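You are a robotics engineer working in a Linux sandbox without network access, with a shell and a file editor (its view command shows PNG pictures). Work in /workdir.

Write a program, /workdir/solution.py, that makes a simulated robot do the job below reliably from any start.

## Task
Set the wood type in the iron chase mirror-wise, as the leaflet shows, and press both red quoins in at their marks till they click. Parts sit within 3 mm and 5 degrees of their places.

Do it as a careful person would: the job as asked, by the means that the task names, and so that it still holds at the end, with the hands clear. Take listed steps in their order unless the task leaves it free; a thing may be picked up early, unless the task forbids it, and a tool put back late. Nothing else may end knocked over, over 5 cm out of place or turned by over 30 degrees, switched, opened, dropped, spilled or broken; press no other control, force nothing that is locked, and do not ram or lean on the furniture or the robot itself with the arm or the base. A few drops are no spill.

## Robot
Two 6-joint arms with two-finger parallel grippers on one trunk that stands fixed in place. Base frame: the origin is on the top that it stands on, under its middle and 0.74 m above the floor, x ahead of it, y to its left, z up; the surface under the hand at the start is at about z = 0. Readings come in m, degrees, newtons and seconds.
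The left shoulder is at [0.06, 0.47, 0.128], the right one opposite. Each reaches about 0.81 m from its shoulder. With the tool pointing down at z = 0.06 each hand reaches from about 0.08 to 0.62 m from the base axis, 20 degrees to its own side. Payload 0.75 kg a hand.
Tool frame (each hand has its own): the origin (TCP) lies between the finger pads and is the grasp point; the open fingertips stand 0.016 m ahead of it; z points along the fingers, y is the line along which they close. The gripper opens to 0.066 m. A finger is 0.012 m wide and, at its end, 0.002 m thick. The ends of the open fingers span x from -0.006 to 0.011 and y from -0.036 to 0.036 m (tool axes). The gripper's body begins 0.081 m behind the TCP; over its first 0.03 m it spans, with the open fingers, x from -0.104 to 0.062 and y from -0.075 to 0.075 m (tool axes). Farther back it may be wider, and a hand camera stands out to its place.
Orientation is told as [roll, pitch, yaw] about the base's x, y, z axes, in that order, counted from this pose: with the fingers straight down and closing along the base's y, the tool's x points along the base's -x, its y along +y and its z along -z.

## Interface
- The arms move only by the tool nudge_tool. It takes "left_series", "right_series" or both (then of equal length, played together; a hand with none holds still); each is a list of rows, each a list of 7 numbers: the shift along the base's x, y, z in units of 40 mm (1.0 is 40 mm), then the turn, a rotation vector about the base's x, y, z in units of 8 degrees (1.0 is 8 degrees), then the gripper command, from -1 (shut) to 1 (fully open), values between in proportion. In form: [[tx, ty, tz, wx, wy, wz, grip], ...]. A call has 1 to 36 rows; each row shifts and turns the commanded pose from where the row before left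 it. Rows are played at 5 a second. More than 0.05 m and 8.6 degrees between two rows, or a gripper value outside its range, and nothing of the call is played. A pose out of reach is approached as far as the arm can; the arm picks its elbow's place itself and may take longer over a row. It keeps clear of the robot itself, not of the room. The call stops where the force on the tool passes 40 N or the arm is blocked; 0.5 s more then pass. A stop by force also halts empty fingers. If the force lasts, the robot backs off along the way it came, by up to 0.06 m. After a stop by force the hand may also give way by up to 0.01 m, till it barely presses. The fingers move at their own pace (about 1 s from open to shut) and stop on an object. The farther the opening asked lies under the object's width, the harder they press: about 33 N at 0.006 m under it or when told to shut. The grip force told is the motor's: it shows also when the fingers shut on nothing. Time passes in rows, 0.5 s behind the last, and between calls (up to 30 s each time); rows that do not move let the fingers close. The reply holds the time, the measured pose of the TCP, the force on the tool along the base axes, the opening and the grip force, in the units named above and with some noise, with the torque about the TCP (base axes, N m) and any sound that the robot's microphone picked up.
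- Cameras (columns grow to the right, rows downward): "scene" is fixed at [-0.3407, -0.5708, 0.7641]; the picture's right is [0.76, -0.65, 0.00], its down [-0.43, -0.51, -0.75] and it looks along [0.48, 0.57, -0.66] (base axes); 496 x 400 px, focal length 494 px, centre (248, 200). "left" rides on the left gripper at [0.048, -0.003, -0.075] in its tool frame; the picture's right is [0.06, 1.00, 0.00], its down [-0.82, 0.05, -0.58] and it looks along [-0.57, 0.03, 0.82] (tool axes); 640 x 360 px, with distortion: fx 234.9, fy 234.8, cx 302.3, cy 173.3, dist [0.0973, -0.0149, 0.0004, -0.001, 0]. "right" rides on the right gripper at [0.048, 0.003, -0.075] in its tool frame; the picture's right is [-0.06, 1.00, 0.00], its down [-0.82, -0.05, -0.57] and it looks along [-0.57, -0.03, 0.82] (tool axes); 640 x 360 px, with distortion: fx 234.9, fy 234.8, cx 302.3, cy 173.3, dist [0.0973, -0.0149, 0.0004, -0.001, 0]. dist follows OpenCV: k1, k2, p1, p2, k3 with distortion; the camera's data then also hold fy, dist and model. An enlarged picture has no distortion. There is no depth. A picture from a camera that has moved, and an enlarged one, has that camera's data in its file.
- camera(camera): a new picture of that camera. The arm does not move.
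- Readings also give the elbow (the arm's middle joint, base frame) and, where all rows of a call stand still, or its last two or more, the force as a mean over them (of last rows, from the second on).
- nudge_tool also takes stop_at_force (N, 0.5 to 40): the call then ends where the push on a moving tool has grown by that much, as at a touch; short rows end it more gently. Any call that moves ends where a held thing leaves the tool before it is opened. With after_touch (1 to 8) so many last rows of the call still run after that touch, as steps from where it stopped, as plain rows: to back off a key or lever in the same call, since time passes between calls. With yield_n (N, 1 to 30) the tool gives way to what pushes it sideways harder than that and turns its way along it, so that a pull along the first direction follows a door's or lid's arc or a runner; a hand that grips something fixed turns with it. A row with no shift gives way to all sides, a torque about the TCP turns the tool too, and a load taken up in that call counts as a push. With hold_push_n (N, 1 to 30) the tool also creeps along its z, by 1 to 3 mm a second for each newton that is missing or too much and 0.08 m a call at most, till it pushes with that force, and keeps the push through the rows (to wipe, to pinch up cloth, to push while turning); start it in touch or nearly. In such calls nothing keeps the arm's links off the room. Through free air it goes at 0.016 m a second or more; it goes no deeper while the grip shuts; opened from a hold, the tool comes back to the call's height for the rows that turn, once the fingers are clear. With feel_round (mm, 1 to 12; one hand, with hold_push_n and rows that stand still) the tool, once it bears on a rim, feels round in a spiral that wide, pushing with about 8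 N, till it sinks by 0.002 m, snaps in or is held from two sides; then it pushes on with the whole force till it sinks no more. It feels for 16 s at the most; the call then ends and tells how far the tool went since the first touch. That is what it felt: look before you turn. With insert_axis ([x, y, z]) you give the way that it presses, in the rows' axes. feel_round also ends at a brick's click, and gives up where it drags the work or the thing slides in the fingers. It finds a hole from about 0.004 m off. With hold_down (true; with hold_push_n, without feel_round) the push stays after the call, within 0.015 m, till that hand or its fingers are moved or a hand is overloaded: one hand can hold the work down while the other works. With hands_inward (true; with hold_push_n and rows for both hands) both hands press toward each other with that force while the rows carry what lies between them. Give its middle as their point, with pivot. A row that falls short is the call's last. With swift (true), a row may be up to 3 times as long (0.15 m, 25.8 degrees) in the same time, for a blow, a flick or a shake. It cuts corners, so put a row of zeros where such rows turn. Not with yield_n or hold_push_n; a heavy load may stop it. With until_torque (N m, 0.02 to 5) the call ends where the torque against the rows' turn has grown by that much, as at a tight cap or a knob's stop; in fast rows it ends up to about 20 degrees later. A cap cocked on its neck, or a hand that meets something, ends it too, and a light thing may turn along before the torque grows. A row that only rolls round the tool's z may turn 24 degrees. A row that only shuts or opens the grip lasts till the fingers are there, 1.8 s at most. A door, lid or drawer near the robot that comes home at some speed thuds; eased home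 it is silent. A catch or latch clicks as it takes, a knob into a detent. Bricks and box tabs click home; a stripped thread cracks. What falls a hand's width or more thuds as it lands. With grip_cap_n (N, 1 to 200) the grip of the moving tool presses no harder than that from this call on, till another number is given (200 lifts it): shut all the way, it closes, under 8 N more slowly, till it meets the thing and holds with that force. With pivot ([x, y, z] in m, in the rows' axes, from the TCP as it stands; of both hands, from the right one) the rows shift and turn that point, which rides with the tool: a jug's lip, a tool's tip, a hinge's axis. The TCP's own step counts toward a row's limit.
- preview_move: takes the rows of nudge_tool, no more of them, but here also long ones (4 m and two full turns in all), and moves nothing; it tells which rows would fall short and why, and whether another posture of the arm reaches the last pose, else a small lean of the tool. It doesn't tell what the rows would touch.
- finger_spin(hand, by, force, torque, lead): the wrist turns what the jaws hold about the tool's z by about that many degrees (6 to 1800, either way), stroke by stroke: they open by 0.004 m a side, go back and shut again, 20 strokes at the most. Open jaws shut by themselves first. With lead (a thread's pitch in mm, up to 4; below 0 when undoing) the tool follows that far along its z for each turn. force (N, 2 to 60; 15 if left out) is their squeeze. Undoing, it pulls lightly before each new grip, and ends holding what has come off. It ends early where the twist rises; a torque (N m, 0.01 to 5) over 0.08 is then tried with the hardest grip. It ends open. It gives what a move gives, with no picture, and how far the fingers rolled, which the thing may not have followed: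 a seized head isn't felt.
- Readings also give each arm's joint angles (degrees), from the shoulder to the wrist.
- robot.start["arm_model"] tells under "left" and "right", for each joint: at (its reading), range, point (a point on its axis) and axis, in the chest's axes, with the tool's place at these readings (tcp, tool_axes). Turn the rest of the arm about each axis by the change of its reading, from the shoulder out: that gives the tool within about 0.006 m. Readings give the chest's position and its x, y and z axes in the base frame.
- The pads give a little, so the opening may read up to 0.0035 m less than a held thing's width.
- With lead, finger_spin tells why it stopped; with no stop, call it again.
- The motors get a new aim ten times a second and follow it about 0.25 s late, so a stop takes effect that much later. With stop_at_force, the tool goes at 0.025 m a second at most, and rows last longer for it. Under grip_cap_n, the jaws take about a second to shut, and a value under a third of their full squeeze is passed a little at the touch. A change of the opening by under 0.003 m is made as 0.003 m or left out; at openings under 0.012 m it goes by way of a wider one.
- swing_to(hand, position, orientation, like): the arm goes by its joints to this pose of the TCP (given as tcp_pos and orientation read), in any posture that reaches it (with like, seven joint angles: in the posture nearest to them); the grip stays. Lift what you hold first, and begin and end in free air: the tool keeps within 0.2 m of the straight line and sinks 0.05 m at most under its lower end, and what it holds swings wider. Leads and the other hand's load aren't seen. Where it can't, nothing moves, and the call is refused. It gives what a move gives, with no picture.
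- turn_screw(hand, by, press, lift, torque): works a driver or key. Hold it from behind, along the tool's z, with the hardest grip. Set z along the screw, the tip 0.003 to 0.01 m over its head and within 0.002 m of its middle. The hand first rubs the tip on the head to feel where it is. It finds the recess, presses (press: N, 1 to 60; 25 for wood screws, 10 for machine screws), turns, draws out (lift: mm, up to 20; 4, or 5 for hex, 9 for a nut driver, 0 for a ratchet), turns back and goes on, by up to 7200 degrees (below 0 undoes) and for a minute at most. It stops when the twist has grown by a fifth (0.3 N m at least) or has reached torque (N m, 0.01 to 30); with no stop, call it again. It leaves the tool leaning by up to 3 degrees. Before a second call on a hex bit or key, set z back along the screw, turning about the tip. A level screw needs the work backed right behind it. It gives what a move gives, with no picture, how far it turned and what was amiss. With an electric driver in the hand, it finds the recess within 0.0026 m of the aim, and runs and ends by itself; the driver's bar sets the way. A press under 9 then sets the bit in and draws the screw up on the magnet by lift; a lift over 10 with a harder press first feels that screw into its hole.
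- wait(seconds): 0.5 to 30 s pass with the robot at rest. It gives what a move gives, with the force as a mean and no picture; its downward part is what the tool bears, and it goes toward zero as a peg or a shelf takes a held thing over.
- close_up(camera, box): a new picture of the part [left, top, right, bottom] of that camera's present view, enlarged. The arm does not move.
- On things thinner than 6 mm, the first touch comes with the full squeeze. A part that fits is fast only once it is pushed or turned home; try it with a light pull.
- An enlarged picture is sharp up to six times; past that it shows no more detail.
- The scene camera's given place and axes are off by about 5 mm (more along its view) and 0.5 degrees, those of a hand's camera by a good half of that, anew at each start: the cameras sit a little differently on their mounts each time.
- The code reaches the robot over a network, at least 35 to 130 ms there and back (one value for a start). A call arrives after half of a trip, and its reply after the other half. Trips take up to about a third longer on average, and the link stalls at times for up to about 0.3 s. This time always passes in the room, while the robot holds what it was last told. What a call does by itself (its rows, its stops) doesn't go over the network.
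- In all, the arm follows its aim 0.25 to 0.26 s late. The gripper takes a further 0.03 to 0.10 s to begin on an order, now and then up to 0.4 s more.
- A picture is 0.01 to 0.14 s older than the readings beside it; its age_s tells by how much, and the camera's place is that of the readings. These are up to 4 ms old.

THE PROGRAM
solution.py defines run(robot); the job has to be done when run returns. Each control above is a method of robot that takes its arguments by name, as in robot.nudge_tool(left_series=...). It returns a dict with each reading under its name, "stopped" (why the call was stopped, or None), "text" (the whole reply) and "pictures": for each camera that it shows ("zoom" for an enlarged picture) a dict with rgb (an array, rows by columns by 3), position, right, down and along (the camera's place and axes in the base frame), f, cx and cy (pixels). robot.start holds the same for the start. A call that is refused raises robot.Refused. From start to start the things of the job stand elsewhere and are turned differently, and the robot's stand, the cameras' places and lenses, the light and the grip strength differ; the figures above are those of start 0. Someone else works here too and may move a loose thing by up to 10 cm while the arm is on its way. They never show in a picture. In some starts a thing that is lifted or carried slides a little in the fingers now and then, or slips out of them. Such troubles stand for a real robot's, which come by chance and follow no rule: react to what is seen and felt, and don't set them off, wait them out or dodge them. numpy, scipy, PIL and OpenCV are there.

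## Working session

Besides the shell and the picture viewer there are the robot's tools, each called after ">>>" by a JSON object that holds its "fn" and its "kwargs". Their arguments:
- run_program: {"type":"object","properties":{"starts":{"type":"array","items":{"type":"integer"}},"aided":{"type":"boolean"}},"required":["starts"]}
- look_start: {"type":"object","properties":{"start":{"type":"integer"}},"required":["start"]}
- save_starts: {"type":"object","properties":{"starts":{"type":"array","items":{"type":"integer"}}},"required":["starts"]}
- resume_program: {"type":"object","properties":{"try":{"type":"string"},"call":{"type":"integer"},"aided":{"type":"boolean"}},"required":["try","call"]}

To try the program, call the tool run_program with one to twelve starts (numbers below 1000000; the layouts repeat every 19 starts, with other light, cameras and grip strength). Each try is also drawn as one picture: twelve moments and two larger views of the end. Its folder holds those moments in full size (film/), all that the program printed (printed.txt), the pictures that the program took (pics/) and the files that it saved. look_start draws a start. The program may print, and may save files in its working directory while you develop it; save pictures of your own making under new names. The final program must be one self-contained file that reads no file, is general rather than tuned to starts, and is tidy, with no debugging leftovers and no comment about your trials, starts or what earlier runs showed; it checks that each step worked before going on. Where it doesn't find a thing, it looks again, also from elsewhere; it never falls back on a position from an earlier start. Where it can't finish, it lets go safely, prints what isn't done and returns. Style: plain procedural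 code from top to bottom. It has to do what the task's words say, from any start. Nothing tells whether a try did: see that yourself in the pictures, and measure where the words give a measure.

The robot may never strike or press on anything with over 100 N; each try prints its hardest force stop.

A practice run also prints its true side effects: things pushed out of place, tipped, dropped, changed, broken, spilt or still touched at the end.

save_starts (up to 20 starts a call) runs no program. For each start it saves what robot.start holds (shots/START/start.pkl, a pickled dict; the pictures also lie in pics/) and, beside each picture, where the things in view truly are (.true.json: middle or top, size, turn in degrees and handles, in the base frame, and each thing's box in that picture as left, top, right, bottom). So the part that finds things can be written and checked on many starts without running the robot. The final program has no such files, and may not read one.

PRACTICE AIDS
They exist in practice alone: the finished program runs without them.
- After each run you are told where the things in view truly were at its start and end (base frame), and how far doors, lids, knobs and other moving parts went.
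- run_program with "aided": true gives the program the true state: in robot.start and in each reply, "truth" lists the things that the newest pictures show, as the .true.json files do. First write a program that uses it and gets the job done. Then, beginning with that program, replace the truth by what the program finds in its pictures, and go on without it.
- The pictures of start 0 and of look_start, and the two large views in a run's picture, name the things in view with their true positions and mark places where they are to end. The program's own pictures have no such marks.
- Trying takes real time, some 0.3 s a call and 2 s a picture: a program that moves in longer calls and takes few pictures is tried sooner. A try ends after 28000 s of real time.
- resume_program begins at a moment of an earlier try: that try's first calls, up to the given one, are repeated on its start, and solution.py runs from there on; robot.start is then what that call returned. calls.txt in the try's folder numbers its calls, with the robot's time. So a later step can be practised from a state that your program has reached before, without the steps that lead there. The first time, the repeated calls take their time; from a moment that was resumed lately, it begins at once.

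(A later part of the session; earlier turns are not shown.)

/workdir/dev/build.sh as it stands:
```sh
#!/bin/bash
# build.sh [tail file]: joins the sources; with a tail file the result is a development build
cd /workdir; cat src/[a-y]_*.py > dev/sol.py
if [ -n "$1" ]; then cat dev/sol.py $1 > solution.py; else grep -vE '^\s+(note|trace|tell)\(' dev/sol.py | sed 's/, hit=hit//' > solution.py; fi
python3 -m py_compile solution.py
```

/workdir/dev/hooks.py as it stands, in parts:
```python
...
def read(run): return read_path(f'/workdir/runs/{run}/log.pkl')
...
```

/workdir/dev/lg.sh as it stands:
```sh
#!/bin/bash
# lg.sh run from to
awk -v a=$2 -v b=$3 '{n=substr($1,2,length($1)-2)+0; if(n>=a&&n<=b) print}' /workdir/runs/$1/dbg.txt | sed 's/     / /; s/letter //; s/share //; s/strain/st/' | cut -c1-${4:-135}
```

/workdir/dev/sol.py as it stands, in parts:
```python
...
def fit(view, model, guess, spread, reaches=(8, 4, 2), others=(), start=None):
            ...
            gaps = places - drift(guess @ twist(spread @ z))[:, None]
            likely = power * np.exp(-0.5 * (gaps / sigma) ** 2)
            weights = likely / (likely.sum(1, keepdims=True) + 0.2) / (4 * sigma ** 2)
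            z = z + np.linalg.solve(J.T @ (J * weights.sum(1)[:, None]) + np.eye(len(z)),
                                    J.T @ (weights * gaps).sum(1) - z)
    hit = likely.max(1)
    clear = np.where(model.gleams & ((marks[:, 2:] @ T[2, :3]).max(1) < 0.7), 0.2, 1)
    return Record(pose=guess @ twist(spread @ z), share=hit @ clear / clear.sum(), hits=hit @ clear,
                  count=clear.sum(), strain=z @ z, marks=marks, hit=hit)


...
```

View /workdir/view/ends.png

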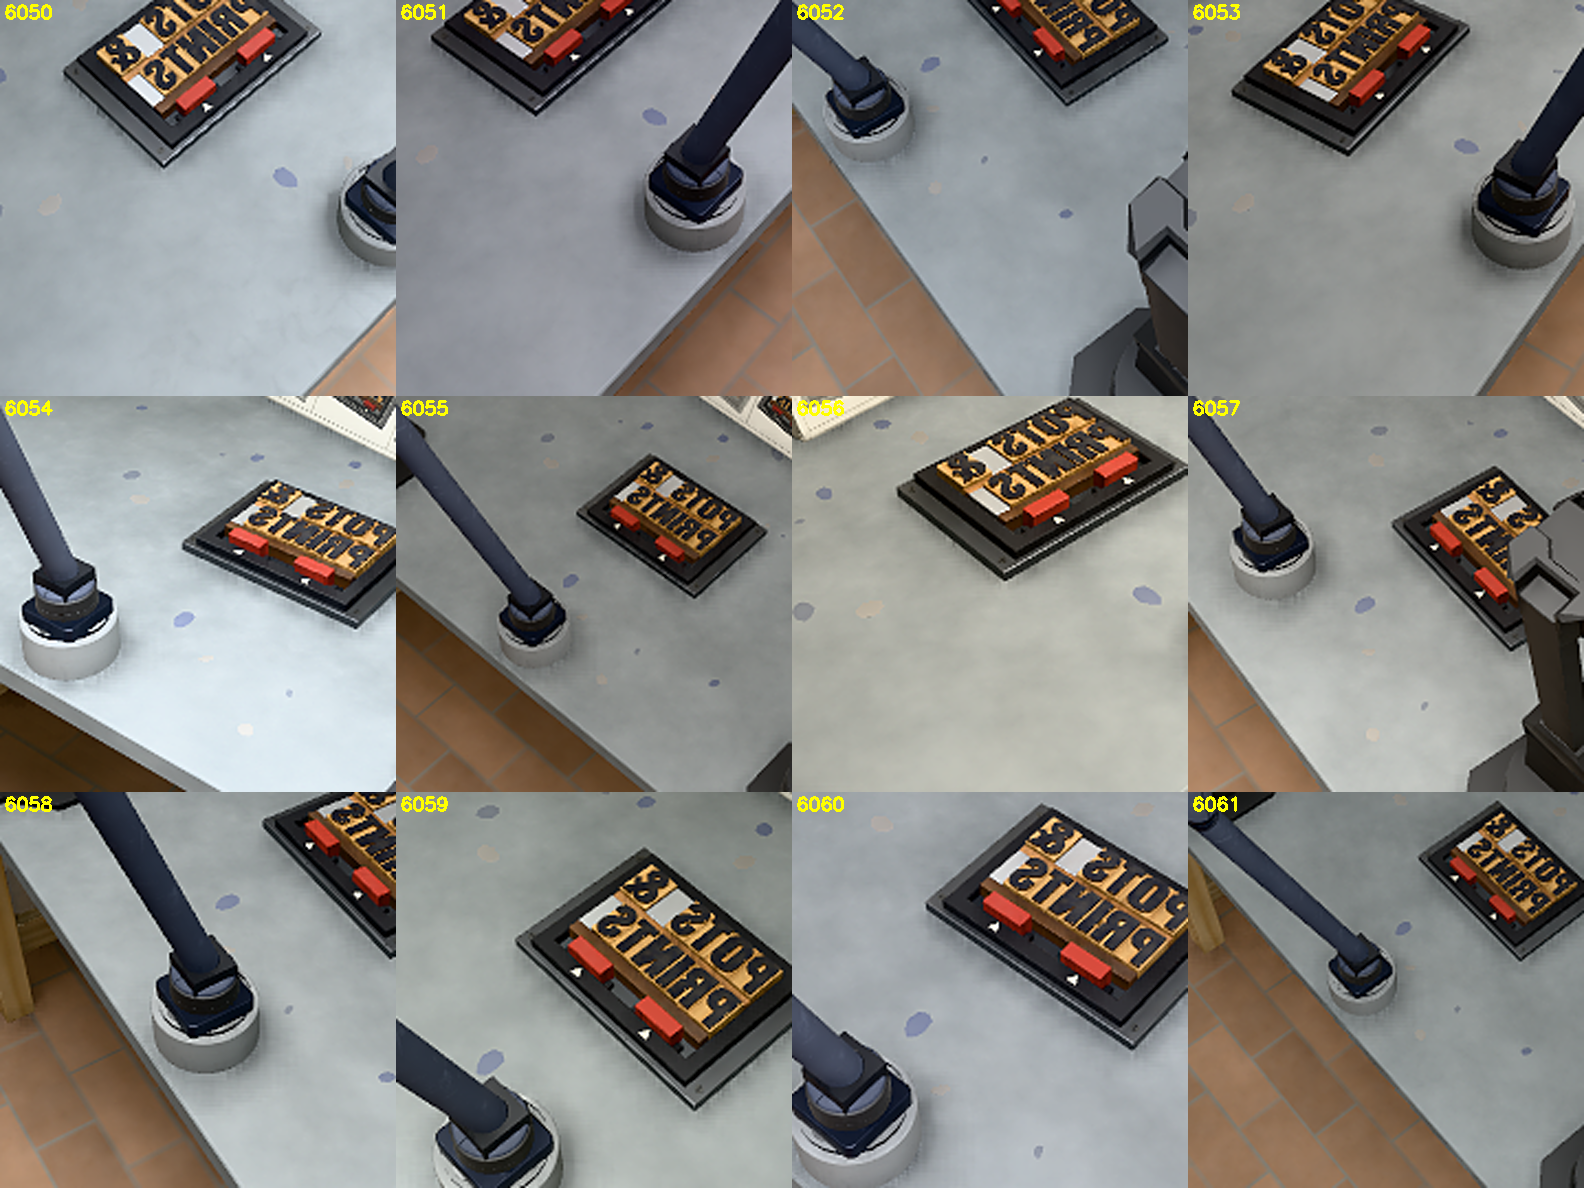

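```bash
cd /workdir && rm -rf src_v12 && cp -r src src_v12 && dev/build.sh && cp solution.py final_v2.py && wc -l solution.py && grep -nE 'note\(|trace\(|tell\(|job_chase|hit=|open\(|pickle|json|truth|print\(' solution.py; awk 'length>120' solution.py | wc -l; python3 -m pyflakes solution.py 2>&1 | head; sed -n 1,330p solution.py
```

```text
2081 solution.py
2074:        print('Not done, no part is set: %s.' % job.trouble)
2079:        print('Not done: %s. The last trouble: %s.' % ('; '.join(faults(job)), job.trouble))
2081:        print('The forme is set, and both quoins have clicked home.')
0
python3.13: No module named pyflakes
"""Sets the wood type in the chase and locks it with the two quoins.

Lengths are in mm, angles in radians, poses are 4 x 4 matrices in the base frame.
The hand's frame lies between the fingertips: x toward its camera, y along the jaws, z up the fingers.
A part's frame lies in the middle of its foot: y along the side that is gripped, z up.
The chase's frame lies in the middle of its floor: x toward the far wall, y to the left.
"""
import re
from contextlib import suppress
from types import SimpleNamespace as Record

import cv2
import numpy as np
from scipy.spatial.transform import Rotation

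DEG = np.pi / 180
X, Y, Z = np.eye(3)


class Trouble(Exception):
    """A step did not work."""


# ---------------------------------------------------------------- poses

def shift(x=0.0, y=0.0, z=0.0):
    T = np.eye(4)
    T[:3, 3] = x, y, z
    return T


def turn(vector):
    T = np.eye(4)
    T[:3, :3] = cv2.Rodrigues(np.asarray(vector, float))[0]
    return T


def twist(step):
    return shift(*step[:3]) @ turn(step[3:])


def untwist(T):
    return np.r_[T[:3, 3], Rotation.from_matrix(T[:3, :3]).as_rotvec()]


def inv(T):
    return np.linalg.inv(T)


def apply(T, points):
    return np.asarray(points) @ T[:3, :3].T + T[:3, 3]


def heading(T):
    """The turn of a pose about the vertical."""
    return np.arctan2(-T[0, 1], T[1, 1])


def tilt_of(T):
    return np.arccos(np.clip(T[2, 2], -1, 1))


def nearest_axis(direction):
    return max((X, Y, Z, -X, -Y, -Z), key=lambda axis: axis @ direction)


def apart(A, B):
    """The distance and the angle between two poses."""
    step = untwist(inv(A) @ B)
    return np.linalg.norm(step[:3]), np.linalg.norm(step[3:])


def sigmas(x, y, z, roll, pitch, yaw):
    """How far a pose may be off, given in mm and degrees, as columns of twists."""
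    return np.diag([x, y, z, roll * DEG, pitch * DEG, yaw * DEG])


def carried(T, spread):
    """The twists of one frame as those of another, in which it has the pose T."""
    spin = T[:3, :3] @ spread[3:]
    return np.r_[T[:3, :3] @ spread[:3] + np.cross(T[:3, 3], spin.T).T, spin]


# ---------------------------------------------------------------- the arms

LINKS = ((0, 0, 0), (0, 0, 0), (59.55, 0, 300), (0, 0, 300), (0, 0, 0), (0, 0, 0))
AXES = (Z, Y, Y, Z, Y, Z)
PALM = 199.8                                            # from the wrist to the TCP
TIPS = shift(3.67, 0, 16.35) @ turn(np.pi * X)          # the hand's frame in the tool's
LOWEST = np.array([-172, -100, 28, -172, 8, -172]) * DEG
HIGHEST = np.array([172, 67, 174, 172, 123, 172]) * DEG
STIFFNESS = np.array([150, 265, 227, 78, 140, 10.4]) * 1000       # N mm a radian
OPEN = 66.0

# What keeps a joint off its aim, as first guesses that every move improves: an error in the
# tracked aim (6), friction (6), sag of shoulder and elbow, shoulder friction that grows with load.
LAG = np.r_[np.zeros(6), 0.16, 0.5, 0.38, 0.12, 0.18, 0.17, 0.183, 0.115, 0.088]
LAG_DOUBT = np.r_[8, 8, 8, 1.5, 1.5, 1.5, 0.05, 0.2, 0.1, 0.04, 0.05, 0.05, 0.02, 0.03, 0.02] ** 2
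AIM_LOST = np.r_[LAG_DOUBT[:6], np.zeros(9)]
LAG_DRIFT = np.r_[0.15, 0.15, 0.2, 0.02, 0.02, 0.02, np.zeros(9)] ** 2
AIM_NOISE = np.r_[0.55, 0.55, 0.55, 0.14, 0.14, 0.14] ** 2


def joint_frames(arm, q):
    frames = [shift(*arm.shoulder)]
    for link, axis, angle in zip(LINKS, AXES, q):
        frames.append(frames[-1] @ shift(*link) @ turn(axis * angle))
    return frames[1:]


def tool_at(arm, q):
    return joint_frames(arm, q)[-1] @ shift(z=PALM)


def jacobian(arm, q):
    frames = joint_frames(arm, q)
    axes = np.array([T[:3, :3] @ axis for T, axis in zip(frames, AXES)])
    levers = apply(frames[-1], PALM * Z) - np.array([T[:3, 3] for T in frames])
    return np.r_[np.cross(axes, levers).T, axes.T]


def joints_for(arm, tool):
    """The joint angles that put the tool there, or as near as the arm reaches."""
    wrist = apply(tool, -PALM * Z) - arm.shoulder
    upper, fore = np.linalg.norm(LINKS[2]), np.linalg.norm(LINKS[3])
    kink = np.arctan2(LINKS[2][0], LINKS[2][2])
    bend = np.arccos(np.clip((wrist @ wrist - upper ** 2 - fore ** 2) / (2 * upper * fore), -1, 1))
    waist = np.arctan2(wrist[1], wrist[0])
    lean = (np.arctan2(np.hypot(*wrist[:2]), wrist[2]) - kink
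            - np.arctan2(fore * np.sin(bend), upper + fore * np.cos(bend)))
    R = (turn(Z * waist) @ turn(Y * (lean + bend + kink))).T @ tool
    return np.array([waist, lean, bend + kink, np.arctan2(R[1, 2], R[0, 2]),
                     np.arccos(np.clip(R[2, 2], -1, 1)), np.arctan2(R[2, 1], -R[2, 0])])


def hand_at(arm, q):
    """Where the hand truly is when the joints read q."""
    return tool_at(arm, q + arm.offset) @ TIPS


def joints_to(arm, hand):
    """What the joints read when the hand truly is there."""
    return joints_for(arm, hand @ inv(TIPS)) - arm.offset


def in_range(arm, q, margin=0):
    """Whether the joints keep this far from their ends, and the elbow within the room that it has to its side."""
    waist, lean = (q + arm.offset)[:2]
    elbow = arm.shoulder[1] + np.sin(waist) * (LINKS[2][0] * np.cos(lean) + LINKS[2][2] * np.sin(lean))
    return bool(np.all((q > LOWEST + margin) & (q < HIGHEST - margin)) and arm.side * elbow < arm.elbow_room)


def within_reach(arm, hand):
    return in_range(arm, joints_to(arm, hand))


def read_tool(arm, reply):
    T = shift(*np.array(reply[arm.name + '_tcp_pos']) * 1000)
    T[:3, :3] = Rotation.from_euler('xyz', reply[arm.name + '_orientation'], degrees=True).as_matrix()
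    return T @ turn(np.pi * Y)


def take_readings(arm, reply):
    arm.q = joints_for(arm, read_tool(arm, reply))
    arm.hand = hand_at(arm, arm.q)
    arm.width = reply[arm.name + '_width'] * 1000


def new_arm(robot, name, side, sounds):
    arm = Record(robot=robot, name=name, side=side, shoulder=np.array([60, 470 * side, 128.0]),
                 offset=np.zeros(6), lag=LAG.copy(), doubt=np.diag(LAG_DOUBT),
                 elbow_room=550, opening=OPEN, force=np.zeros(3), sounds=sounds, load=None, setbacks=0)
    take_readings(arm, robot.start)
    arm.aim = read_tool(arm, robot.start)
    arm.told_mount = inv(arm.aim @ TIPS) @ told_camera(robot.start['pictures'][name])
    arm.mount = arm.told_mount
    return arm


def lag_terms(arm, q, way):
    """Degrees by which each joint rests off its aim, for each unit of the entries of LAG."""
    frames = joint_frames(arm, q)
    outward = frames[0][:3, 0]
    elbow, wrist = ((frames[k][:3, 3] - arm.shoulder) @ outward / 1000 for k in (2, 3))
    tilt = 0.67 * frames[5][:3, 2] @ outward
    load = 7.36 * elbow + 11.8 * wrist + tilt
    terms = np.zeros((6, len(LAG)))
    terms[:, :6] = np.linalg.inv(jacobian(arm, q)) @ sigmas(1, 1, 1, 1, 1, 1) / DEG
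    terms[:, 6:12] = -np.diag(way)
    terms[1, 12], terms[2, 13], terms[1, 14] = load, 11.8 * (wrist - elbow) + tilt, -way[1] * abs(load)
    return terms


def learn_lag(arm, way):
    """After a move through free air: a Kalman step on the joints that were sliding."""
    sliding = np.abs(way) > 0.9
    terms = lag_terms(arm, arm.q, way)[sliding]
    miss = (arm.q - joints_for(arm, arm.aim))[sliding] / DEG - terms @ arm.lag
    arm.doubt += np.diag(LAG_DRIFT)
    scatter = (terms @ arm.doubt @ terms.T + terms[:, :6] * AIM_NOISE @ terms[:, :6].T
               + 0.05 ** 2 * np.eye(len(miss)))
    if miss @ np.linalg.solve(scatter, miss) > 45:
        arm.doubt += np.diag(AIM_LOST) / 4
        return
    gain = arm.doubt @ terms.T @ np.linalg.inv(scatter)
    arm.lag += gain @ miss
    arm.doubt -= gain @ terms @ arm.doubt


def rows_for(arm, aims, longest=1):
    rows = []
    for before, aim in zip([arm.aim] + aims, aims):
        step = np.r_[(aim[:3, 3] - before[:3, 3]) / 40, untwist(aim @ inv(before))[3:] / (8 * DEG)]
        count = max(1, int(np.ceil(max(np.linalg.norm(step[:3]), np.linalg.norm(step[3:])) / longest)))
        rows += [[float(v) for v in (*step / count, 2 * arm.opening / OPEN - 1)]] * count
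    return rows


def play(arm, aims, retreat=True):
    """Sends the tool's aim through these poses; where the robot can't get on, it goes back the way it came."""
    rows, origin = rows_for(arm, aims), arm.aim
    for first in range(0, len(rows), 36):
        try:
            reply = arm.robot.nudge_tool(**{arm.name + '_series': rows[first:first + 36]})
        except arm.robot.Refused as refusal:
            raise Trouble('a move of the %s arm was refused: %s' % (arm.name, refusal))
        arm.aim = aims[-1]
        take_readings(arm, reply)
        arm.sounds += re.findall('snap|pop', str(reply.get('heard')))
        if reply['stopped'] or 'out of reach' in reply['text']:
            arm.aim, arm.force = read_tool(arm, reply), np.zeros(3)
            arm.doubt += np.diag(AIM_LOST)
            if retreat and not reply['stopped']:
                reached = np.argmin([apart(aim, arm.aim)[0] for aim in aims])
                play(arm, aims[:max(reached - 1, 0)][::-1] + [origin], False)
            raise Trouble('the %s arm was stopped: %s' % (arm.name, reply['stopped'] or 'out of reach'))


def path(arm, start, goal, speed, effort=0):
    """Joint readings, one a row, on a way that runs evenly in radius, bearing and height."""
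    first, last = joints_to(arm, start), joints_to(arm, goal)
    ends = np.array([T[:3, 3] - arm.shoulder for T in (start, goal)])
    polar = np.c_[np.hypot(ends[:, 0], ends[:, 1]), np.arctan2(ends[:, 1], ends[:, 0]), ends[:, 2]]
    length = max(np.linalg.norm(ends[1] - ends[0]), 220 * apart(start, goal)[1], 220 * abs(last[5] - first[5]))
    steps = []
    for t in np.linspace(0, 1, int(max(length / (0.2 * speed), min(effort, 5))) + 2)[1:]:
        radius, bearing, height = polar[0] + t * (polar[1] - polar[0])
        hand = hand_at(arm, first + t * (last - first))
        hand[:3, 3] = arm.shoulder + (radius * np.cos(bearing), radius * np.sin(bearing), height)
        steps.append(joints_to(arm, hand))
    return steps


def give(arm, q, force):
    """How far the joints' aims must lie beyond q for the fingertips to press with this force."""
    lever = (tool_at(arm, q) @ TIPS - tool_at(arm, q))[:3, 3]
    return jacobian(arm, q).T @ np.r_[force, np.cross(lever, force)] / STIFFNESS


def move(arm, goal, speed=150, force=None):
    """Moves the hand there, leading each joint by its friction and sag.

    With a force (N, base axes), the hand is expected to touch something and presses on it so hard.
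    """
    if not within_reach(arm, goal):
        raise Trouble('a place is out of the reach of the %s arm' % arm.name)
    touching = force is not None
    force = np.array(force if touching else (0, 0, 0), float)
    steps = [arm.q] + path(arm, arm.hand, goal, speed, np.linalg.norm(force - arm.force))
    steps = np.array([q + give(arm, q, f) for q, f in zip(steps, np.linspace(arm.force, force, len(steps)))])
    ways = np.tanh(np.diff(steps, axis=0) * min(len(steps) - 1, 4) / (0.08 * DEG))
    way = ways[-1]
    rows = [(steps[0], ways[0])] + list(zip(steps[1:], ways)) + [(steps[-1], way)] * 2
    aims = [tool_at(arm, q - lag_terms(arm, q, w) @ arm.lag * DEG) for q, w in rows]
    eased = tool_at(arm, steps[-1] - lag_terms(arm, steps[-1], way * (1, 0, 0, 1, 1, 1)) @ arm.lag * DEG)
    arm.force = force
    play(arm, aims + [aims[-1] if touching else eased])
    if not touching:
        arm.aim = aims[-1]
        learn_lag(arm, way)
        arm.aim = shift(*eased[:3, 3] + arm.lag[:3]) @ turn(arm.lag[3:6] * DEG) @ shift(*-eased[:3, 3]) @ eased
        arm.lag[:6] = 0


def settle(arm, goal, within=1.2, speed=60):
    """Moves there through free air, and again while the readings lie too far off."""
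    for leeway in within * np.array([1, 1.1, 1.4, 1.7, 2]):
        move(arm, goal, speed)
        distance, angle = apart(arm.hand, goal)
        if distance < leeway and angle < 0.45 * leeway * DEG:
            return
    if distance > 4:
        raise Trouble('something is in the way of the %s hand' % arm.name)


def rise(arm, height, speed, outward=0):
    """Lifts the hand, and draws it in or out as far as it must to stay within the arm's reach."""
    line = (arm.hand[:3, 3] - arm.shoulder) * (1, 1, 0)
    for inward in (0, 5, 10, 15, 25, 40, -15, -40):
        q = joints_to(arm, shift(*line / np.linalg.norm(line) * (outward - inward) + Z * height) @ arm.hand)
        q[3:] = q[3:].clip(LOWEST[3:] + DEG, HIGHEST[3:] - DEG)
        if in_range(arm, q, DEG / 2):
            break
    move(arm, hand_at(arm, q), speed)


def ease_off(arm, weight):
    """Takes the aim back to the hand, which friction holds where it is, and leaves it this weight (N)."""
    arm.force = -weight * Z
    q = arm.q + give(arm, arm.q, arm.force)
    play(arm, [tool_at(arm, q - lag_terms(arm, q, np.zeros(6)) @ arm.lag * DEG)] * 3)


def set_jaws(arm, opening):
    arm.opening = min(opening, OPEN)
    play(arm, [arm.aim])


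# ---------------------------------------------------------------- pictures

# One finger of the shut hand: a pointed prism, and the bow behind it.
FINGER = ([(4.97, 0, 0), (4.97, 1.94, 0), (-4.97, 0, 0), (-4.97, 1.94, 0),
           (16.8, 6, 60), (16.8, 28.9, 60), (-31.9, 7.6, 75), (-31.9, 35.7, 75)],
          [(16, 5.5, 54), (16, 24, 54), (26, 7, 61), (26, 24, 61), (27, 8, 74), (27, 24, 74),
           (18, 8, 84), (18, 30, 84), (-30, 8, 80), (-30, 30, 80)])
FINGER_EDGES = np.array([[(4.97, 1.84, 0), (13.1, 20.46, 41.35)], [(-4.97, -0.1, 0), (-28.77, 6.6, 66.35)],
                         [(4.97, -0.1, 0), (-4.97, -0.1, 0)]])


def tones(rgb):
```

```bash
cd /workdir && grep -vE '^\s+(note|trace|tell)\(' src/g_hand.py src/h_set.py -h | sed 's/, hit=hit//'
```

```text
# ---------------------------------------------------------------- handling

def around(kind, pose, margin):
    return apply(pose, kind.corners + margin * np.sign(kind.corners - kind.middle[:3, 3]) * (1, 1, 0.3))


def in_the_way(job, part):
    """The solids that may hide a part."""
    return solids_of(other for other in job.parts if other is not part) + [moved(job.chase, solid)
                                                                          for solid in CHASE.solids]


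def nearest_like(kind, pose, expected):
    return min((pose @ half for half in kind.turns), key=lambda T: apart(T, expected)[1])


def slack(kind):
    """How freely a close view may lift and tilt a part: of a reglet it shows too little to tell."""
    return 0.4 if kind.long else 1


def lose(job, part):
    """Notes that a part has gone from its place, so that it is sought round there."""
    job.parts = [other for other in job.parts if other is not part]
    job.lost.append(part)
    if part.slot:
        part.slot.part = None


def identify(job, arm, part):
    """Makes sure, from close by, what the part is and how it lies; returns its pose as this arm sees it."""
    find_parts(job, [look(arm)])
    kind, level = part.kind, apply(part.pose, part.kind.corners)[:, 2].min()
    view, others = look(arm, around(kind, part.pose, 16)), in_the_way(job, part)
    slant = np.arccos(min(abs(part.pose[2, :3]).max(), 1)) / DEG
    free = slack(kind) if slant < 1 else 1
    spread = looseness(kind, part.pose, 3, 2.5 * free, 0.6 * free + slant / 4, 3)
    found = fit_part(view, kind, part.pose, spread, others, 4)
    face_up = part.pose[2, 2] > 0.9
    if not part.sure or found.share < 0.7 or face_up and kind.size[2] == TYPE_HEIGHT:
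        fallen = kind if kind is QUOIN or part.sure or not face_up else None
        kinds = [other for other in KINDS if (other.colour, other.long) == (kind.colour, kind.long)
                 and (other is kind or face_up)]
        points = apply(part.pose @ kind.middle, [(x * max(1, kind.size[0] / 40), y, z)
                                                 for x in (-9, 9) for y in (-9, 9) for z in (-9, 9)])
        found = max(match(view, kinds, points, level, fallen, others) + [found], key=merit)
    if found.share < 0.55 or found.hits < min(1.2 * found.kind.size[:2].sum(), 120):
        lose(job, part)
        raise Trouble('the %s is not where it was' % kind.name)
    seen = nearest_like(found.kind, found.pose, part.pose)
    distance, angle = apart(seen @ found.kind.middle, part.pose @ kind.middle)
    part.kind, part.pose, part.sure = found.kind, grounded(found.kind, seen, level), True
    job.parts = [other for other in job.parts if other is part or other.slot or not overlap(part, other)]
    if found.kind is not kind or distance > 9 or angle > 8 * DEG:
        raise Trouble('the %s lies otherwise than thought' % found.kind.name)
    return seen


def check_grip(job, arm):
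    """Measures how the held part sits between the fingers; tells whether it could be made out."""
    kind, grip = arm.load.part.kind, arm.load.grip
    if arm.width < span(kind, grip) - 4:
        raise Trouble('the %s has slipped out' % kind.name)
    view = look(arm, None if kind.long else around(kind, arm.hand @ inv(grip), 8))
    spread = carried(grip, sigmas(1.5, 0.4, 0.15 if kind.long else 1.5, 0.6, 1.5, 0.6))
    found = fit_part(view, kind, view.hand @ inv(grip), spread * np.tile((slack(kind), 1), 3), reach=2.5)
    if found.share < 0.72:
        starts = [view.hand @ shift(x, 0, z) @ turn(Y * pitch * DEG) @ inv(grip)
                  for x in (-4, 0, 4) for z in ((0,) if kind.long else (0, -4)) for pitch in range(-24, 25, 8)]
        other = max((fit_part(view, kind, T, 1.5 * spread) for T in starts), key=merit)
        found = other if merit(other) > merit(found) + 15 else found
    if found.share > 0.45:
        arm.load.grip = inv(found.pose) @ view.hand
    return found.share > 0.45


def take_hold(arm, part, pose, grip):
    """Closes in on a part that is seen in this pose, and shuts the jaws on it."""
    kind = part.kind
    settle(arm, pose @ grip, 1.3, 50)
    grip = inv(pose) @ arm.hand
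    set_jaws(arm, 0)
    if abs(arm.width + 1 - span(kind, grip)) > 3:
        raise Trouble('the jaws have missed the %s' % kind.name)
    square = nearest_axis(grip[:3, 1])
    grip[:3, :3] = turn(np.cross(grip[:3, 1], square))[:3, :3] @ grip[:3, :3]
    grip[:3, 3] -= square * (square @ (grip - kind.middle)[:3, 3])
    arm.load = Record(part=part, grip=grip)


def pick_up(job, part, step):
    kind, arm, grip = part.kind, step.arm, step.grip
    arm.opening = OPEN
    hover = shift(z=HOVER) @ part.pose @ grip
    lookout = shift(z=20) @ hover @ shift(x=50)
    afar = kind.long and cost_at(arm, shift(z=-30) @ lookout, OPEN, room_without(job, part)) < 30
    travel(job, arm, lookout if afar else hover)
    count = len(job.parts)
    seen = identify(job, arm, part)
    if len(job.parts) > count and hand_room(seen @ grip, step.opening, room_without(job, part)) < 1:
        raise Trouble('something has come to lie beside the %s' % kind.name)
    arm.opening = step.opening
    move(arm, shift(z=20) @ seen @ grip, 80)
    view = look(arm, None if kind.long else around(kind, seen, 7))
    spread = looseness(kind, seen, 1, slack(kind), 0.3 * slack(kind), 0.5)
    found = fit_part(view, kind, seen, spread, in_the_way(job, part), 2.5)
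    if found.share < 0.45:
        raise Trouble('the %s is no longer below the hand' % kind.name)
    take_hold(arm, part, found.pose, grip)
    rise(arm, HOVER, 60, max(0, OWN_ROOM - np.linalg.norm((arm.hand[:3, 3] - arm.shoulder)[:2])))
    check_grip(job, arm)


def let_go(arm, pose, gap):
    """Stops pressing, opens the jaws by this gap and rises from the part, which is left in this pose."""
    part = arm.load.part
    ease_off(arm, 1.5)
    opening = max(span(part.kind, arm.load.grip) + gap, 12.5)
    part.pose, arm.load = pose, None
    set_jaws(arm, opening)
    rise(arm, HOVER, 40)


def put_down(job, arm, rest):
    part = arm.load.part
    travel(job, arm, shift(z=HOVER) @ rest.release @ arm.load.grip)
    part.pose = arm.hand @ inv(arm.load.grip)
    find_parts(job, [look(arm)])
    if clearance(apply(rest.pose, part_points(part.kind)), room_without(job, part)).min() < 8:
        raise Trouble('the place for the %s is taken' % part.kind.name)
    check_grip(job, arm)
    hand = rest.release @ arm.load.grip
    move(arm, shift(z=6) @ hand, 60)
    move(arm, shift(z=-1.5) @ hand, 20, (0, 0, -1.5))
    let_go(arm, shift(*(arm.hand - hand)[:2, 3]) @ rest.pose, 12)


def lay_down(job, arm):
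    """Lowers the held part onto whatever is right below it, and lets go."""
    part, pose = arm.load.part, arm.hand @ inv(arm.load.grip)
    points, room = apply(pose, part_points(part.kind)), room_without(job, part)
    drop = 0
    while min(clearance(points - drop * Z, room).min(), points[:, 2].min() - drop) > 0:
        drop += 1
    move(arm, shift(z=-drop) @ arm.hand, 30, (0, 0, -1.5))
    let_go(arm, shift(z=-drop) @ pose, 12)


def hand_over(job, giver):
    """Passes a reglet that was lifted on its side to the other hand, which takes it by its upright faces."""
    taker = next(arm for arm in job.arms if arm is not giver)
    part, kind = giver.load.part, giver.load.part.kind
    way = meeting(job, giver, taker)
    giver.load.grip = way.held
    travel(job, giver, way.pose @ way.held)
    check_grip(job, giver)
    part.pose = giver.hand @ inv(giver.load.grip)
    taker.opening = PASSING
    go_round(job, taker, part.pose @ way.grip @ shift(z=80))
    move(taker, part.pose @ way.grip @ shift(z=28), 60)
    view = look(taker)
    found = search(view, kind, part.pose, looseness(kind, part.pose, 4, 4, 1, 1))
    try:
        take_hold(taker, part, found.pose if found.share > 0.45 else part.pose, way.grip)
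        giver.load = None
    finally:
        empty = taker if giver.load else giver
        set_jaws(empty, PASSING)
        move(empty, empty.hand @ shift(z=80), 50)


# ---------------------------------------------------------------- work in the chase

def see_chase(job, view):
    """The chase's pose as this view shows it, which takes up what error is left in the arm's readings."""
    if view.arm.load:
        view.arm.load.part.pose = view.hand @ inv(view.arm.load.grip)
    spread = carried(inv(job.chase) @ view.hand, sigmas(2.5, 2.5, 2.5, 0.6, 0.6, 0.6))
    found = fit(view, CHASE, job.chase, spread, (12, 6, 3, 2), solids_of(job.parts))
    return found.pose if found.share > 0.4 else job.chase


def standing(kind, place):
    """A place in the chase, set right for a part that stands flat on its floor and between its walls."""
    return upright(place[0, 3], 0 if kind.long else place[1, 3], 0, heading(place))


def measure(job, view, chase, part, guesses):
    """Finds a part standing on the chase's floor near one of these places; tells whether it is there."""
    kind = part.kind
    others = [moved(chase @ inv(job.chase), solid) for solid in in_the_way(job, part)]
    found = max((fit_part(view, kind, chase @ guess, looseness(kind, guess, 1.5, 0.4, 0.4, 1.5), others, 2)
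                 for guess in guesses), key=merit)
    place = inv(chase) @ found.pose
    if found.share < 0.55 or place[2, 3] > 2.5 or tilt_of(place) > 3 * DEG:
        return False
    part.pose = job.chase @ standing(kind, place)
    return True


def place_of(job, part):
    return inv(job.chase) @ part.pose


def shortfall(job, slot):
    """How far the slot's part has yet to go toward the far wall."""
    return (slot.home - place_of(job, slot.part))[0, 3]


def measure_close(job, arm, part):
    """Measures a part in the chase from right above it."""
    place = place_of(job, part)
    chase = see_chase(job, look(arm))
    view = look(arm, None if part.kind.long else around(part.kind, chase @ place, 10))
    return (measure(job, view, chase, part, [shift(x) @ place for x in (0, -3, 3)])
            or measure(job, view, chase, part, [shift(x, y) @ place @ turn(Z * yaw * DEG * 42 / part.kind.size.max())
                                                for x in (-8, -4, 0, 4) for y in (-6, -2, 2) for yaw in (-10, 0, 10)]))


def overhang(view, pose):
    """How far a reglet's wood reaches out over the rim, along the x of the pose in which it would be seated."""
    def warmth(xs, ys):
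        points = apply(pose, [[(x, y, THIN.size[2]) for y in ys] for x in xs])
        pixels = project(view, apply(inv(view.camera), points)).astype(np.float32)
        return np.median(cv2.remap(view.tones[..., 1], pixels, None, cv2.INTER_LINEAR), 1)

    for side in (1, -1):
        wood = np.median(warmth(side * np.arange(40, 80), (-2, 0, 2)))
        iron = np.median(warmth(side * (BREADTH + np.arange(2, 7)), (-20, -16, -12, 12, 16, 20)))
        xs = side * (BREADTH + np.arange(3, 30))
        wooden = (warmth(xs, (-2, 0, 2)) > (wood + iron) / 2) & in_sight(view, apply(pose, np.outer(xs, X) + 16 * Z))
        if wood > iron + 4 and wooden[:2].all():
            return side * (3 + np.cumprod(wooden).sum())
    return 0


def inspect(job, slots):
    """Measures where the parts of these slots lie, from above and if need be from close by."""
    if not slots:
        return
    x = np.mean([slot.home[0, 3] for slot in slots])
    room = room_without(job, None)
    hands = [job.chase @ shift(x, 0, 125) @ turn(X * lean * DEG) @ turn(Z * np.pi) for lean in (0, 12, -12)]
    _, arm, hand = min(((cost_at(arm, shift(z=-HOVER) @ hand, OPEN, room) + 0.1 * k, arm, hand)
                        for arm in job.arms for k, hand in enumerate(hands)), key=lambda way: way[0])
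    arm.opening = OPEN
    travel(job, arm, hand)
    view = look(arm, apply(job.chase, [(x - 65, -112, WALL), (x - 65, 112, WALL), (x + 65, 0, WALL)]))
    chase = see_chase(job, view)
    for slot in slots:
        part = slot.part
        guesses = [shift(x) @ place_of(job, part) for x in np.arange(shortfall(job, slot), -slot.short - 9, -3)]
        if not measure(job, view, chase, part, guesses):
            _, arm, grip, _ = endings_for(job, part.kind, place_of(job, part))[0]
            arm.opening = OPEN
            travel(job, arm, shift(z=HOVER) @ part.pose @ grip)
            if not measure_close(job, arm, part):
                lose(job, part)
        if slot.part and part.kind.long:
            part.pose = part.pose @ shift(overhang(view, chase @ place_of(job, part)))


def way_in(job, slot):
    """The pose in which a slot's part is set down, and how far to the right of it it first comes down."""
    def corners(slots):
        return np.concatenate([apply(place_of(job, other.part), other.kind.corners) for other in slots if other.part])

    start, gap = grounded(slot.kind, shift(x=-slot.short) @ slot.home @ turn(X * slot.rock)), slot.gap
    if slot.kind is THIN:
        start[0, 3] = corners(slot.after)[:, 0].min() - slot.short - THIN.size[1] / 2
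    elif slot.after:
        gap += np.clip(apply(start, slot.kind.corners)[:, 1].max() - corners(slot.after)[:, 1].min(), 0, 12)
    return start, gap


def press_part(arm, chase, pose, force):
    """Brings the held part to a pose in the chase and presses; gives the pose that it has got to."""
    move(arm, chase @ pose @ arm.load.grip, 20, chase[:3, :3] @ force)
    return inv(chase) @ arm.hand @ inv(arm.load.grip)


def set_down(job, arm, slot):
    """Brings the held part down on the chase's floor, against what lies to its left.

    A quoin stays back till its foot is past the reglet's top, and comes forward before it meets the wall's.
    """
    start, gap = way_in(job, slot)
    left = apply(start, slot.kind.corners)[:, 1].max()
    tilted = shift(y=left) @ turn(-X * slot.tilt) @ shift(y=-left) @ start
    low, weight = shift(0, -gap, slot.low) @ tilted, 2 * bool(slot.tilt)
    for back in (3, 4.5, 1.5) if slot.kind is QUOIN else (0, 0, 0):
        travel(job, arm, job.chase @ shift(-back, -gap, 35) @ tilted @ arm.load.grip)
        if not check_grip(job, arm):
            raise Trouble('the %s cannot be made out in the hand' % slot.kind.name)
        chase = see_chase(job, look(arm))
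        settle(arm, chase @ shift(-back, -gap, 19 if slot.tilt else 24) @ tilted @ arm.load.grip)
        if slot.tilt:
            for x, z in ((-back, 11), (0, 10)) if slot.kind is QUOIN else ((0, 6),):
                press_part(arm, chase, shift(x, 0, z) @ low, (0, 0, 0))
            place = press_part(arm, chase, low, (slot.lean, 0, -weight))
        else:
            settle(arm, chase @ low @ arm.load.grip, 1.2, 40)
            place = inv(chase) @ arm.hand @ inv(arm.load.grip)
        aside = 0.5
        for force in (4.5, 7, 10) if (place - low)[2, 3] < 6 else ():
            for pose in [shift(z=slot.low) @ tilted] * (force < 5) + [start]:
                down = 3 if pose is start else weight
                place = press_part(arm, chase, shift(y=aside) @ pose, (slot.lean, force, -down))
                aside = np.clip(place[1, 3] - pose[1, 3], -3, 7)
            if place[2, 3] < 4.5:
                return chase
        move(arm, arm.hand, 30, (0, 0, 0))
        rise(arm, 30, 30)
    raise Trouble('the %s does not go down into its place' % slot.kind.name)


def bear_down(arm, depth):
    """Presses down harder and harder, till a quoin clicks or the hand has sunk by this depth."""
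    height, before = arm.hand[2, 3], len(arm.sounds)
    for force in (7, 11, 15, 19, 23, 26, 29, 32):
        move(arm, arm.hand, 20, -force * Z)
        if 'snap' in arm.sounds[before:] or arm.hand[2, 3] < height - depth:
            return


def press_home(arm, home):
    """Presses the held quoin home and lets go; where the jaws slide on it, their shut tips press on its top."""
    grip, before = arm.load.grip, len(arm.sounds)
    top = arm.hand @ inv(grip) @ shift(*QUOIN.size[2] * Z - grip[:3, 3]) @ grip @ shift(x=23 * grip[2, 0])
    bear_down(arm, 3.5)
    let_go(arm, home, 4)
    if arm.sounds[before:][-1:] != ['snap']:
        set_jaws(arm, 0)
        settle(arm, shift(z=7) @ top)
        move(arm, top, 20, -3 * Z)
        with suppress(Trouble):
            bear_down(arm, 8)
        ease_off(arm, 0)
        rise(arm, HOVER, 40)
    set_jaws(arm, OPEN)
    if arm.sounds[before:][-1:] != ['snap']:
        raise Trouble('the quoin has not clicked home')


def insert(job, arm, slot):
    part = arm.load.part
    chase = set_down(job, arm, slot)
    place = standing(part.kind, inv(chase) @ arm.hand @ inv(arm.load.grip))
    if part.kind is QUOIN:
        press_home(arm, job.chase @ nearest_like(QUOIN, slot.home, place))
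        slot.part, part.slot = part, slot
        return
    let_go(arm, job.chase @ place, 4)
    set_jaws(arm, OPEN)
    slot.part, part.slot = part, slot
    if part.kind.long or not measure_close(job, arm, part):
        inspect(job, [slot])
    if slot.part is None:
        raise Trouble('the %s is not where it was set down' % part.kind.name)


def push(job, strokes):
    """Pushes with the tips of the shut fingers, leaning so that they lie flat on what they push.

    A stroke is a first and a last pose in the chase, and runs along their x.
    """
    fingers = [turn(-Y * 24 * DEG) @ shift(x=-2) @ turn(Z * yaw) for yaw in (np.pi / 2, -np.pi / 2)]
    outside = stacked(grown([job.leaflet], 15) + grown(TRUNK, 25))
    _, arm, tips = min(((sum(cost_at(arm, job.chase @ first @ tips, 0, outside) for first, _ in strokes), arm, tips)
                        for arm in job.arms for tips in fingers), key=lambda way: way[0])
    arm.opening = OPEN
    travel(job, arm, job.chase @ shift(z=44) @ strokes[len(strokes) // 2][0] @ tips)
    chase = see_chase(job, look(arm))
    set_jaws(arm, 0)
    for first, last in strokes:
        axes = (chase @ first)[:3, :3]
        move(arm, chase @ shift(z=24) @ first @ tips, 60)
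        settle(arm, chase @ first @ tips, 2, 40)
        move(arm, chase @ last @ tips, 20, axes @ (5.5, 0, 0))
        move(arm, shift(*axes @ (-5, 0, 1)) @ arm.hand, 30, (0, 0, 0))
        move(arm, shift(*axes @ (-6, 0, 22)) @ arm.hand, 50)
    rise(arm, 30, 60)


def push_home(job, slots):
    """Pushes the parts of these slots toward the far wall, with all that stands before them."""
    forme = np.concatenate([apply(place_of(job, part), part_points(part.kind)) for part in job.parts if part.slot])
    strokes = []
    for slot in slots:
        y = np.clip(place_of(job, slot.part)[1, 3], 13 - BREADTH, BREADTH - 13)
        first, last = (12.5, 8.5) if slot.kind is THICK else (6, 5.5)
        strokes.append((shift(forme[abs(forme[:, 1] - y) < 10, 0].min() - 5, y, first),
                        shift(slot.home[0, 3] - slot.kind.size[1] / 2, y, last)))
    push(job, strokes)


def push_in(job, part):
    """Pushes a reglet off the rim by the end that rests there, so that it drops between the walls."""
    place = place_of(job, part)
    inward = upright(place[0, 3], 0, WALL + 5, heading(place) + np.pi * (place[1, 0] * place[1, 3] > 0))
    push(job, [(inward @ shift(-BREADTH - abs(place[1, 3]) - 6), inward @ shift(0.5 - BREADTH))])
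    part.pose = job.chase @ standing(part.kind, place)
```

```bash
cd /workdir && python3 - <<'E'
import ast, builtins, re
src=open('solution.py').read()
t=ast.parse(src)
top=set()
for n in t.body:
    if isinstance(n,(ast.FunctionDef,ast.ClassDef)): top.add(n.name)
    elif isinstance(n,ast.Assign):
        for x in ast.walk(n):
            if isinstance(x,ast.Name) and isinstance(x.ctx,ast.Store): top.add(x.id)
    elif isinstance(n,(ast.Import,ast.ImportFrom)):
        for a in n.names: top.add(a.asname or a.name)
loads={x.id for x in ast.walk(t) if isinstance(x,ast.Name) and isinstance(x.ctx,ast.Load)}
print('unused top', sorted(top-loads))
for f in t.body:
    if isinstance(f,ast.FunctionDef):
        st={x.id for x in ast.walk(f) if isinstance(x,ast.Name) and isinstance(x.ctx,ast.Store)}|{a.arg for x in ast.walk(f) if isinstance(x,ast.arguments) for a in x.args+x.kwonlyargs+([x.vararg] if x.vararg else [])}|{x.name for x in ast.walk(f) if isinstance(x,(ast.FunctionDef,ast.ExceptHandler)) and x is not f}
        ld={x.id for x in ast.walk(f) if isinstance(x,ast.Name) and isinstance(x.ctx,ast.Load)}
        un=st-ld-{'_',None}
        ud=ld-st-top-set(dir(builtins))
        if un or ud: print(f.name,'unused',un,'undefined',ud)
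attrs_store={x.attr for x in ast.walk(t) if isinstance(x,ast.Attribute) and isinstance(x.ctx,ast.Store)}|{k.arg for x in ast.walk(t) if isinstance(x,ast.Call) and getattr(x.func,'id','')=='Record' for k in x.keywords}
attrs_load={x.attr for x in ast.walk(t) if isinstance(x,ast.Attribute) and isinstance(x.ctx,ast.Load)}
print('attrs never read', attrs_store-attrs_load)
E
grep -niE 'start [0-9]|trial|earlier|run [0-9]|debug|todo' solution.py
```

```text
unused top ['run']
new_model unused set() undefined {'more'}
check_grip unused {'job'} undefined set()
attrs never read {None}
```

```bash
cd /workdir && grep -n 'check_grip' src/*.py dev/t4.py; grep -n -A18 '^def check_grip' src/g_hand.py; grep -n -B1 -A8 'def new_model' solution.py; grep -n -A8 'def trace\|def note\|def tell' dev/t4.py | head -60
```

```text
src/g_hand.py:60:def check_grip(job, arm):
src/g_hand.py:114:    check_grip(job, arm)
src/g_hand.py:134:    check_grip(job, arm)
src/g_hand.py:159:    check_grip(job, giver)
src/h_set.py:125:        if not check_grip(job, arm):
60:def check_grip(job, arm):
61-    """Measures how the held part sits between the fingers; tells whether it could be made out."""
62-    kind, grip = arm.load.part.kind, arm.load.grip
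63-    if arm.width < span(kind, grip) - 4:
64-        raise Trouble('the %s has slipped out' % kind.name)
65-    view = look(arm, None if kind.long else around(kind, arm.hand @ inv(grip), 8))
66-    spread = carried(grip, sigmas(1.5, 0.4, 0.15 if kind.long else 1.5, 0.6, 1.5, 0.6))
67-    found = fit_part(view, kind, view.hand @ inv(grip), spread * np.tile((slack(kind), 1), 3), reach=2.5)
68-    if found.share < 0.72:
69-        starts = [view.hand @ shift(x, 0, z) @ turn(Y * pitch * DEG) @ inv(grip)
70-                  for x in (-4, 0, 4) for z in ((0,) if kind.long else (0, -4)) for pitch in range(-24, 25, 8)]
71-        other = max((fit_part(view, kind, T, 1.5 * spread) for T in starts), key=merit)
72-        found = other if merit(other) > merit(found) + 15 else found
73-    note('grip', arm.load.part, found, view)
74-    if found.share > 0.45:
75-        arm.load.grip = inv(found.pose) @ view.hand
76-    return found.share > 0.45
77-
78-
406-
407:def new_model(solids, marks, bevel=0, gleams=False, **more):
408-    return Record(solids=solids, marks=marks, bevel=bevel, gleams=gleams, **more)
409-
410-
411-def moved(T, solid):
412-    normals = solid[:, :3] @ T[:3, :3].T
413-    return np.c_[normals, solid[:, 3] + normals @ T[:3, 3]]
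414-
415-
```

```bash
cd /workdir && dev/lg.sh 057_start6057 668 690 200; echo ......; dev/lg.sh 057_start6061 112 135 200
```

```text
[668] second quoin 0.97 n 292 st 0.3 | 89.9 -109.5 6.7 117.6 18.1 -118.0
[672] grip quoin 0.98 n 223 st 3.0 | moved 2.3 0.0 -1.0 0.1 0.2 0.1 | grip 0.0 0.0 13.1 -81.5 -0.1 160.5 w 43.0
[677] grip quoin 0.88 n 223 st 0.0 | moved 0.0 0.0 0.0 0.0 0.2 -0.0 | grip 0.0 0.1 13.1 81.2 0.2 -160.6 w 43.0
[679] !! Trouble: the right arm was stopped: out of reach
[686] grip quoin 0.97 n 223 st 0.0 | moved 0.0 -0.0 -0.1 0.0 -0.2 -0.0 | grip -0.0 0.0 13.1 81.5 0.2 -160.5 w 43.0
......
[112] chase 282.8 3.4 12.0 0.0 0.0 0.6 [array([0.8, 0.1, 0.3, 0. , 2.4, 3.4]), array([ 0. , -0.4,  0.2,  1.3, -0.7,  0.1])] 17
[112] [('E', 231, -380), ('I', 153, 297), ('T', 92, 174), ('P', 8, 310), ('K', 309, -380), ('quoin', 382, 146), ('T', 365, -156), ('quoin', 440, -94), ('S', 438, 383), ('O', 314, 185), ('thin reglet',
[112] & 290.3 -208.2 0.4 -1.0 -0.5 164.0 right cost 2.5 grip 0.0 0.0 11.8 0.0 20.0 0.0  t 761
[115] identify & 0.86 n 415 st 1.1 | 287.7 -212.6 0.1 0.7 0.1 163.3
[117] second & 0.89 n 413 st 0.2 | 287.5 -212.8 0.1 0.8 0.3 163.2
[120] !! Trouble: the right arm was stopped: stopped in row 6 (right hand): the held thing left the tool; the commanded pose is now the measured one
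[133] & 281.2 -198.3 0.5 0.8 1.3 -166.7 right cost 2.5 grip 0.0 0.0 11.8 0.0 20.0 0.0  t 833
```

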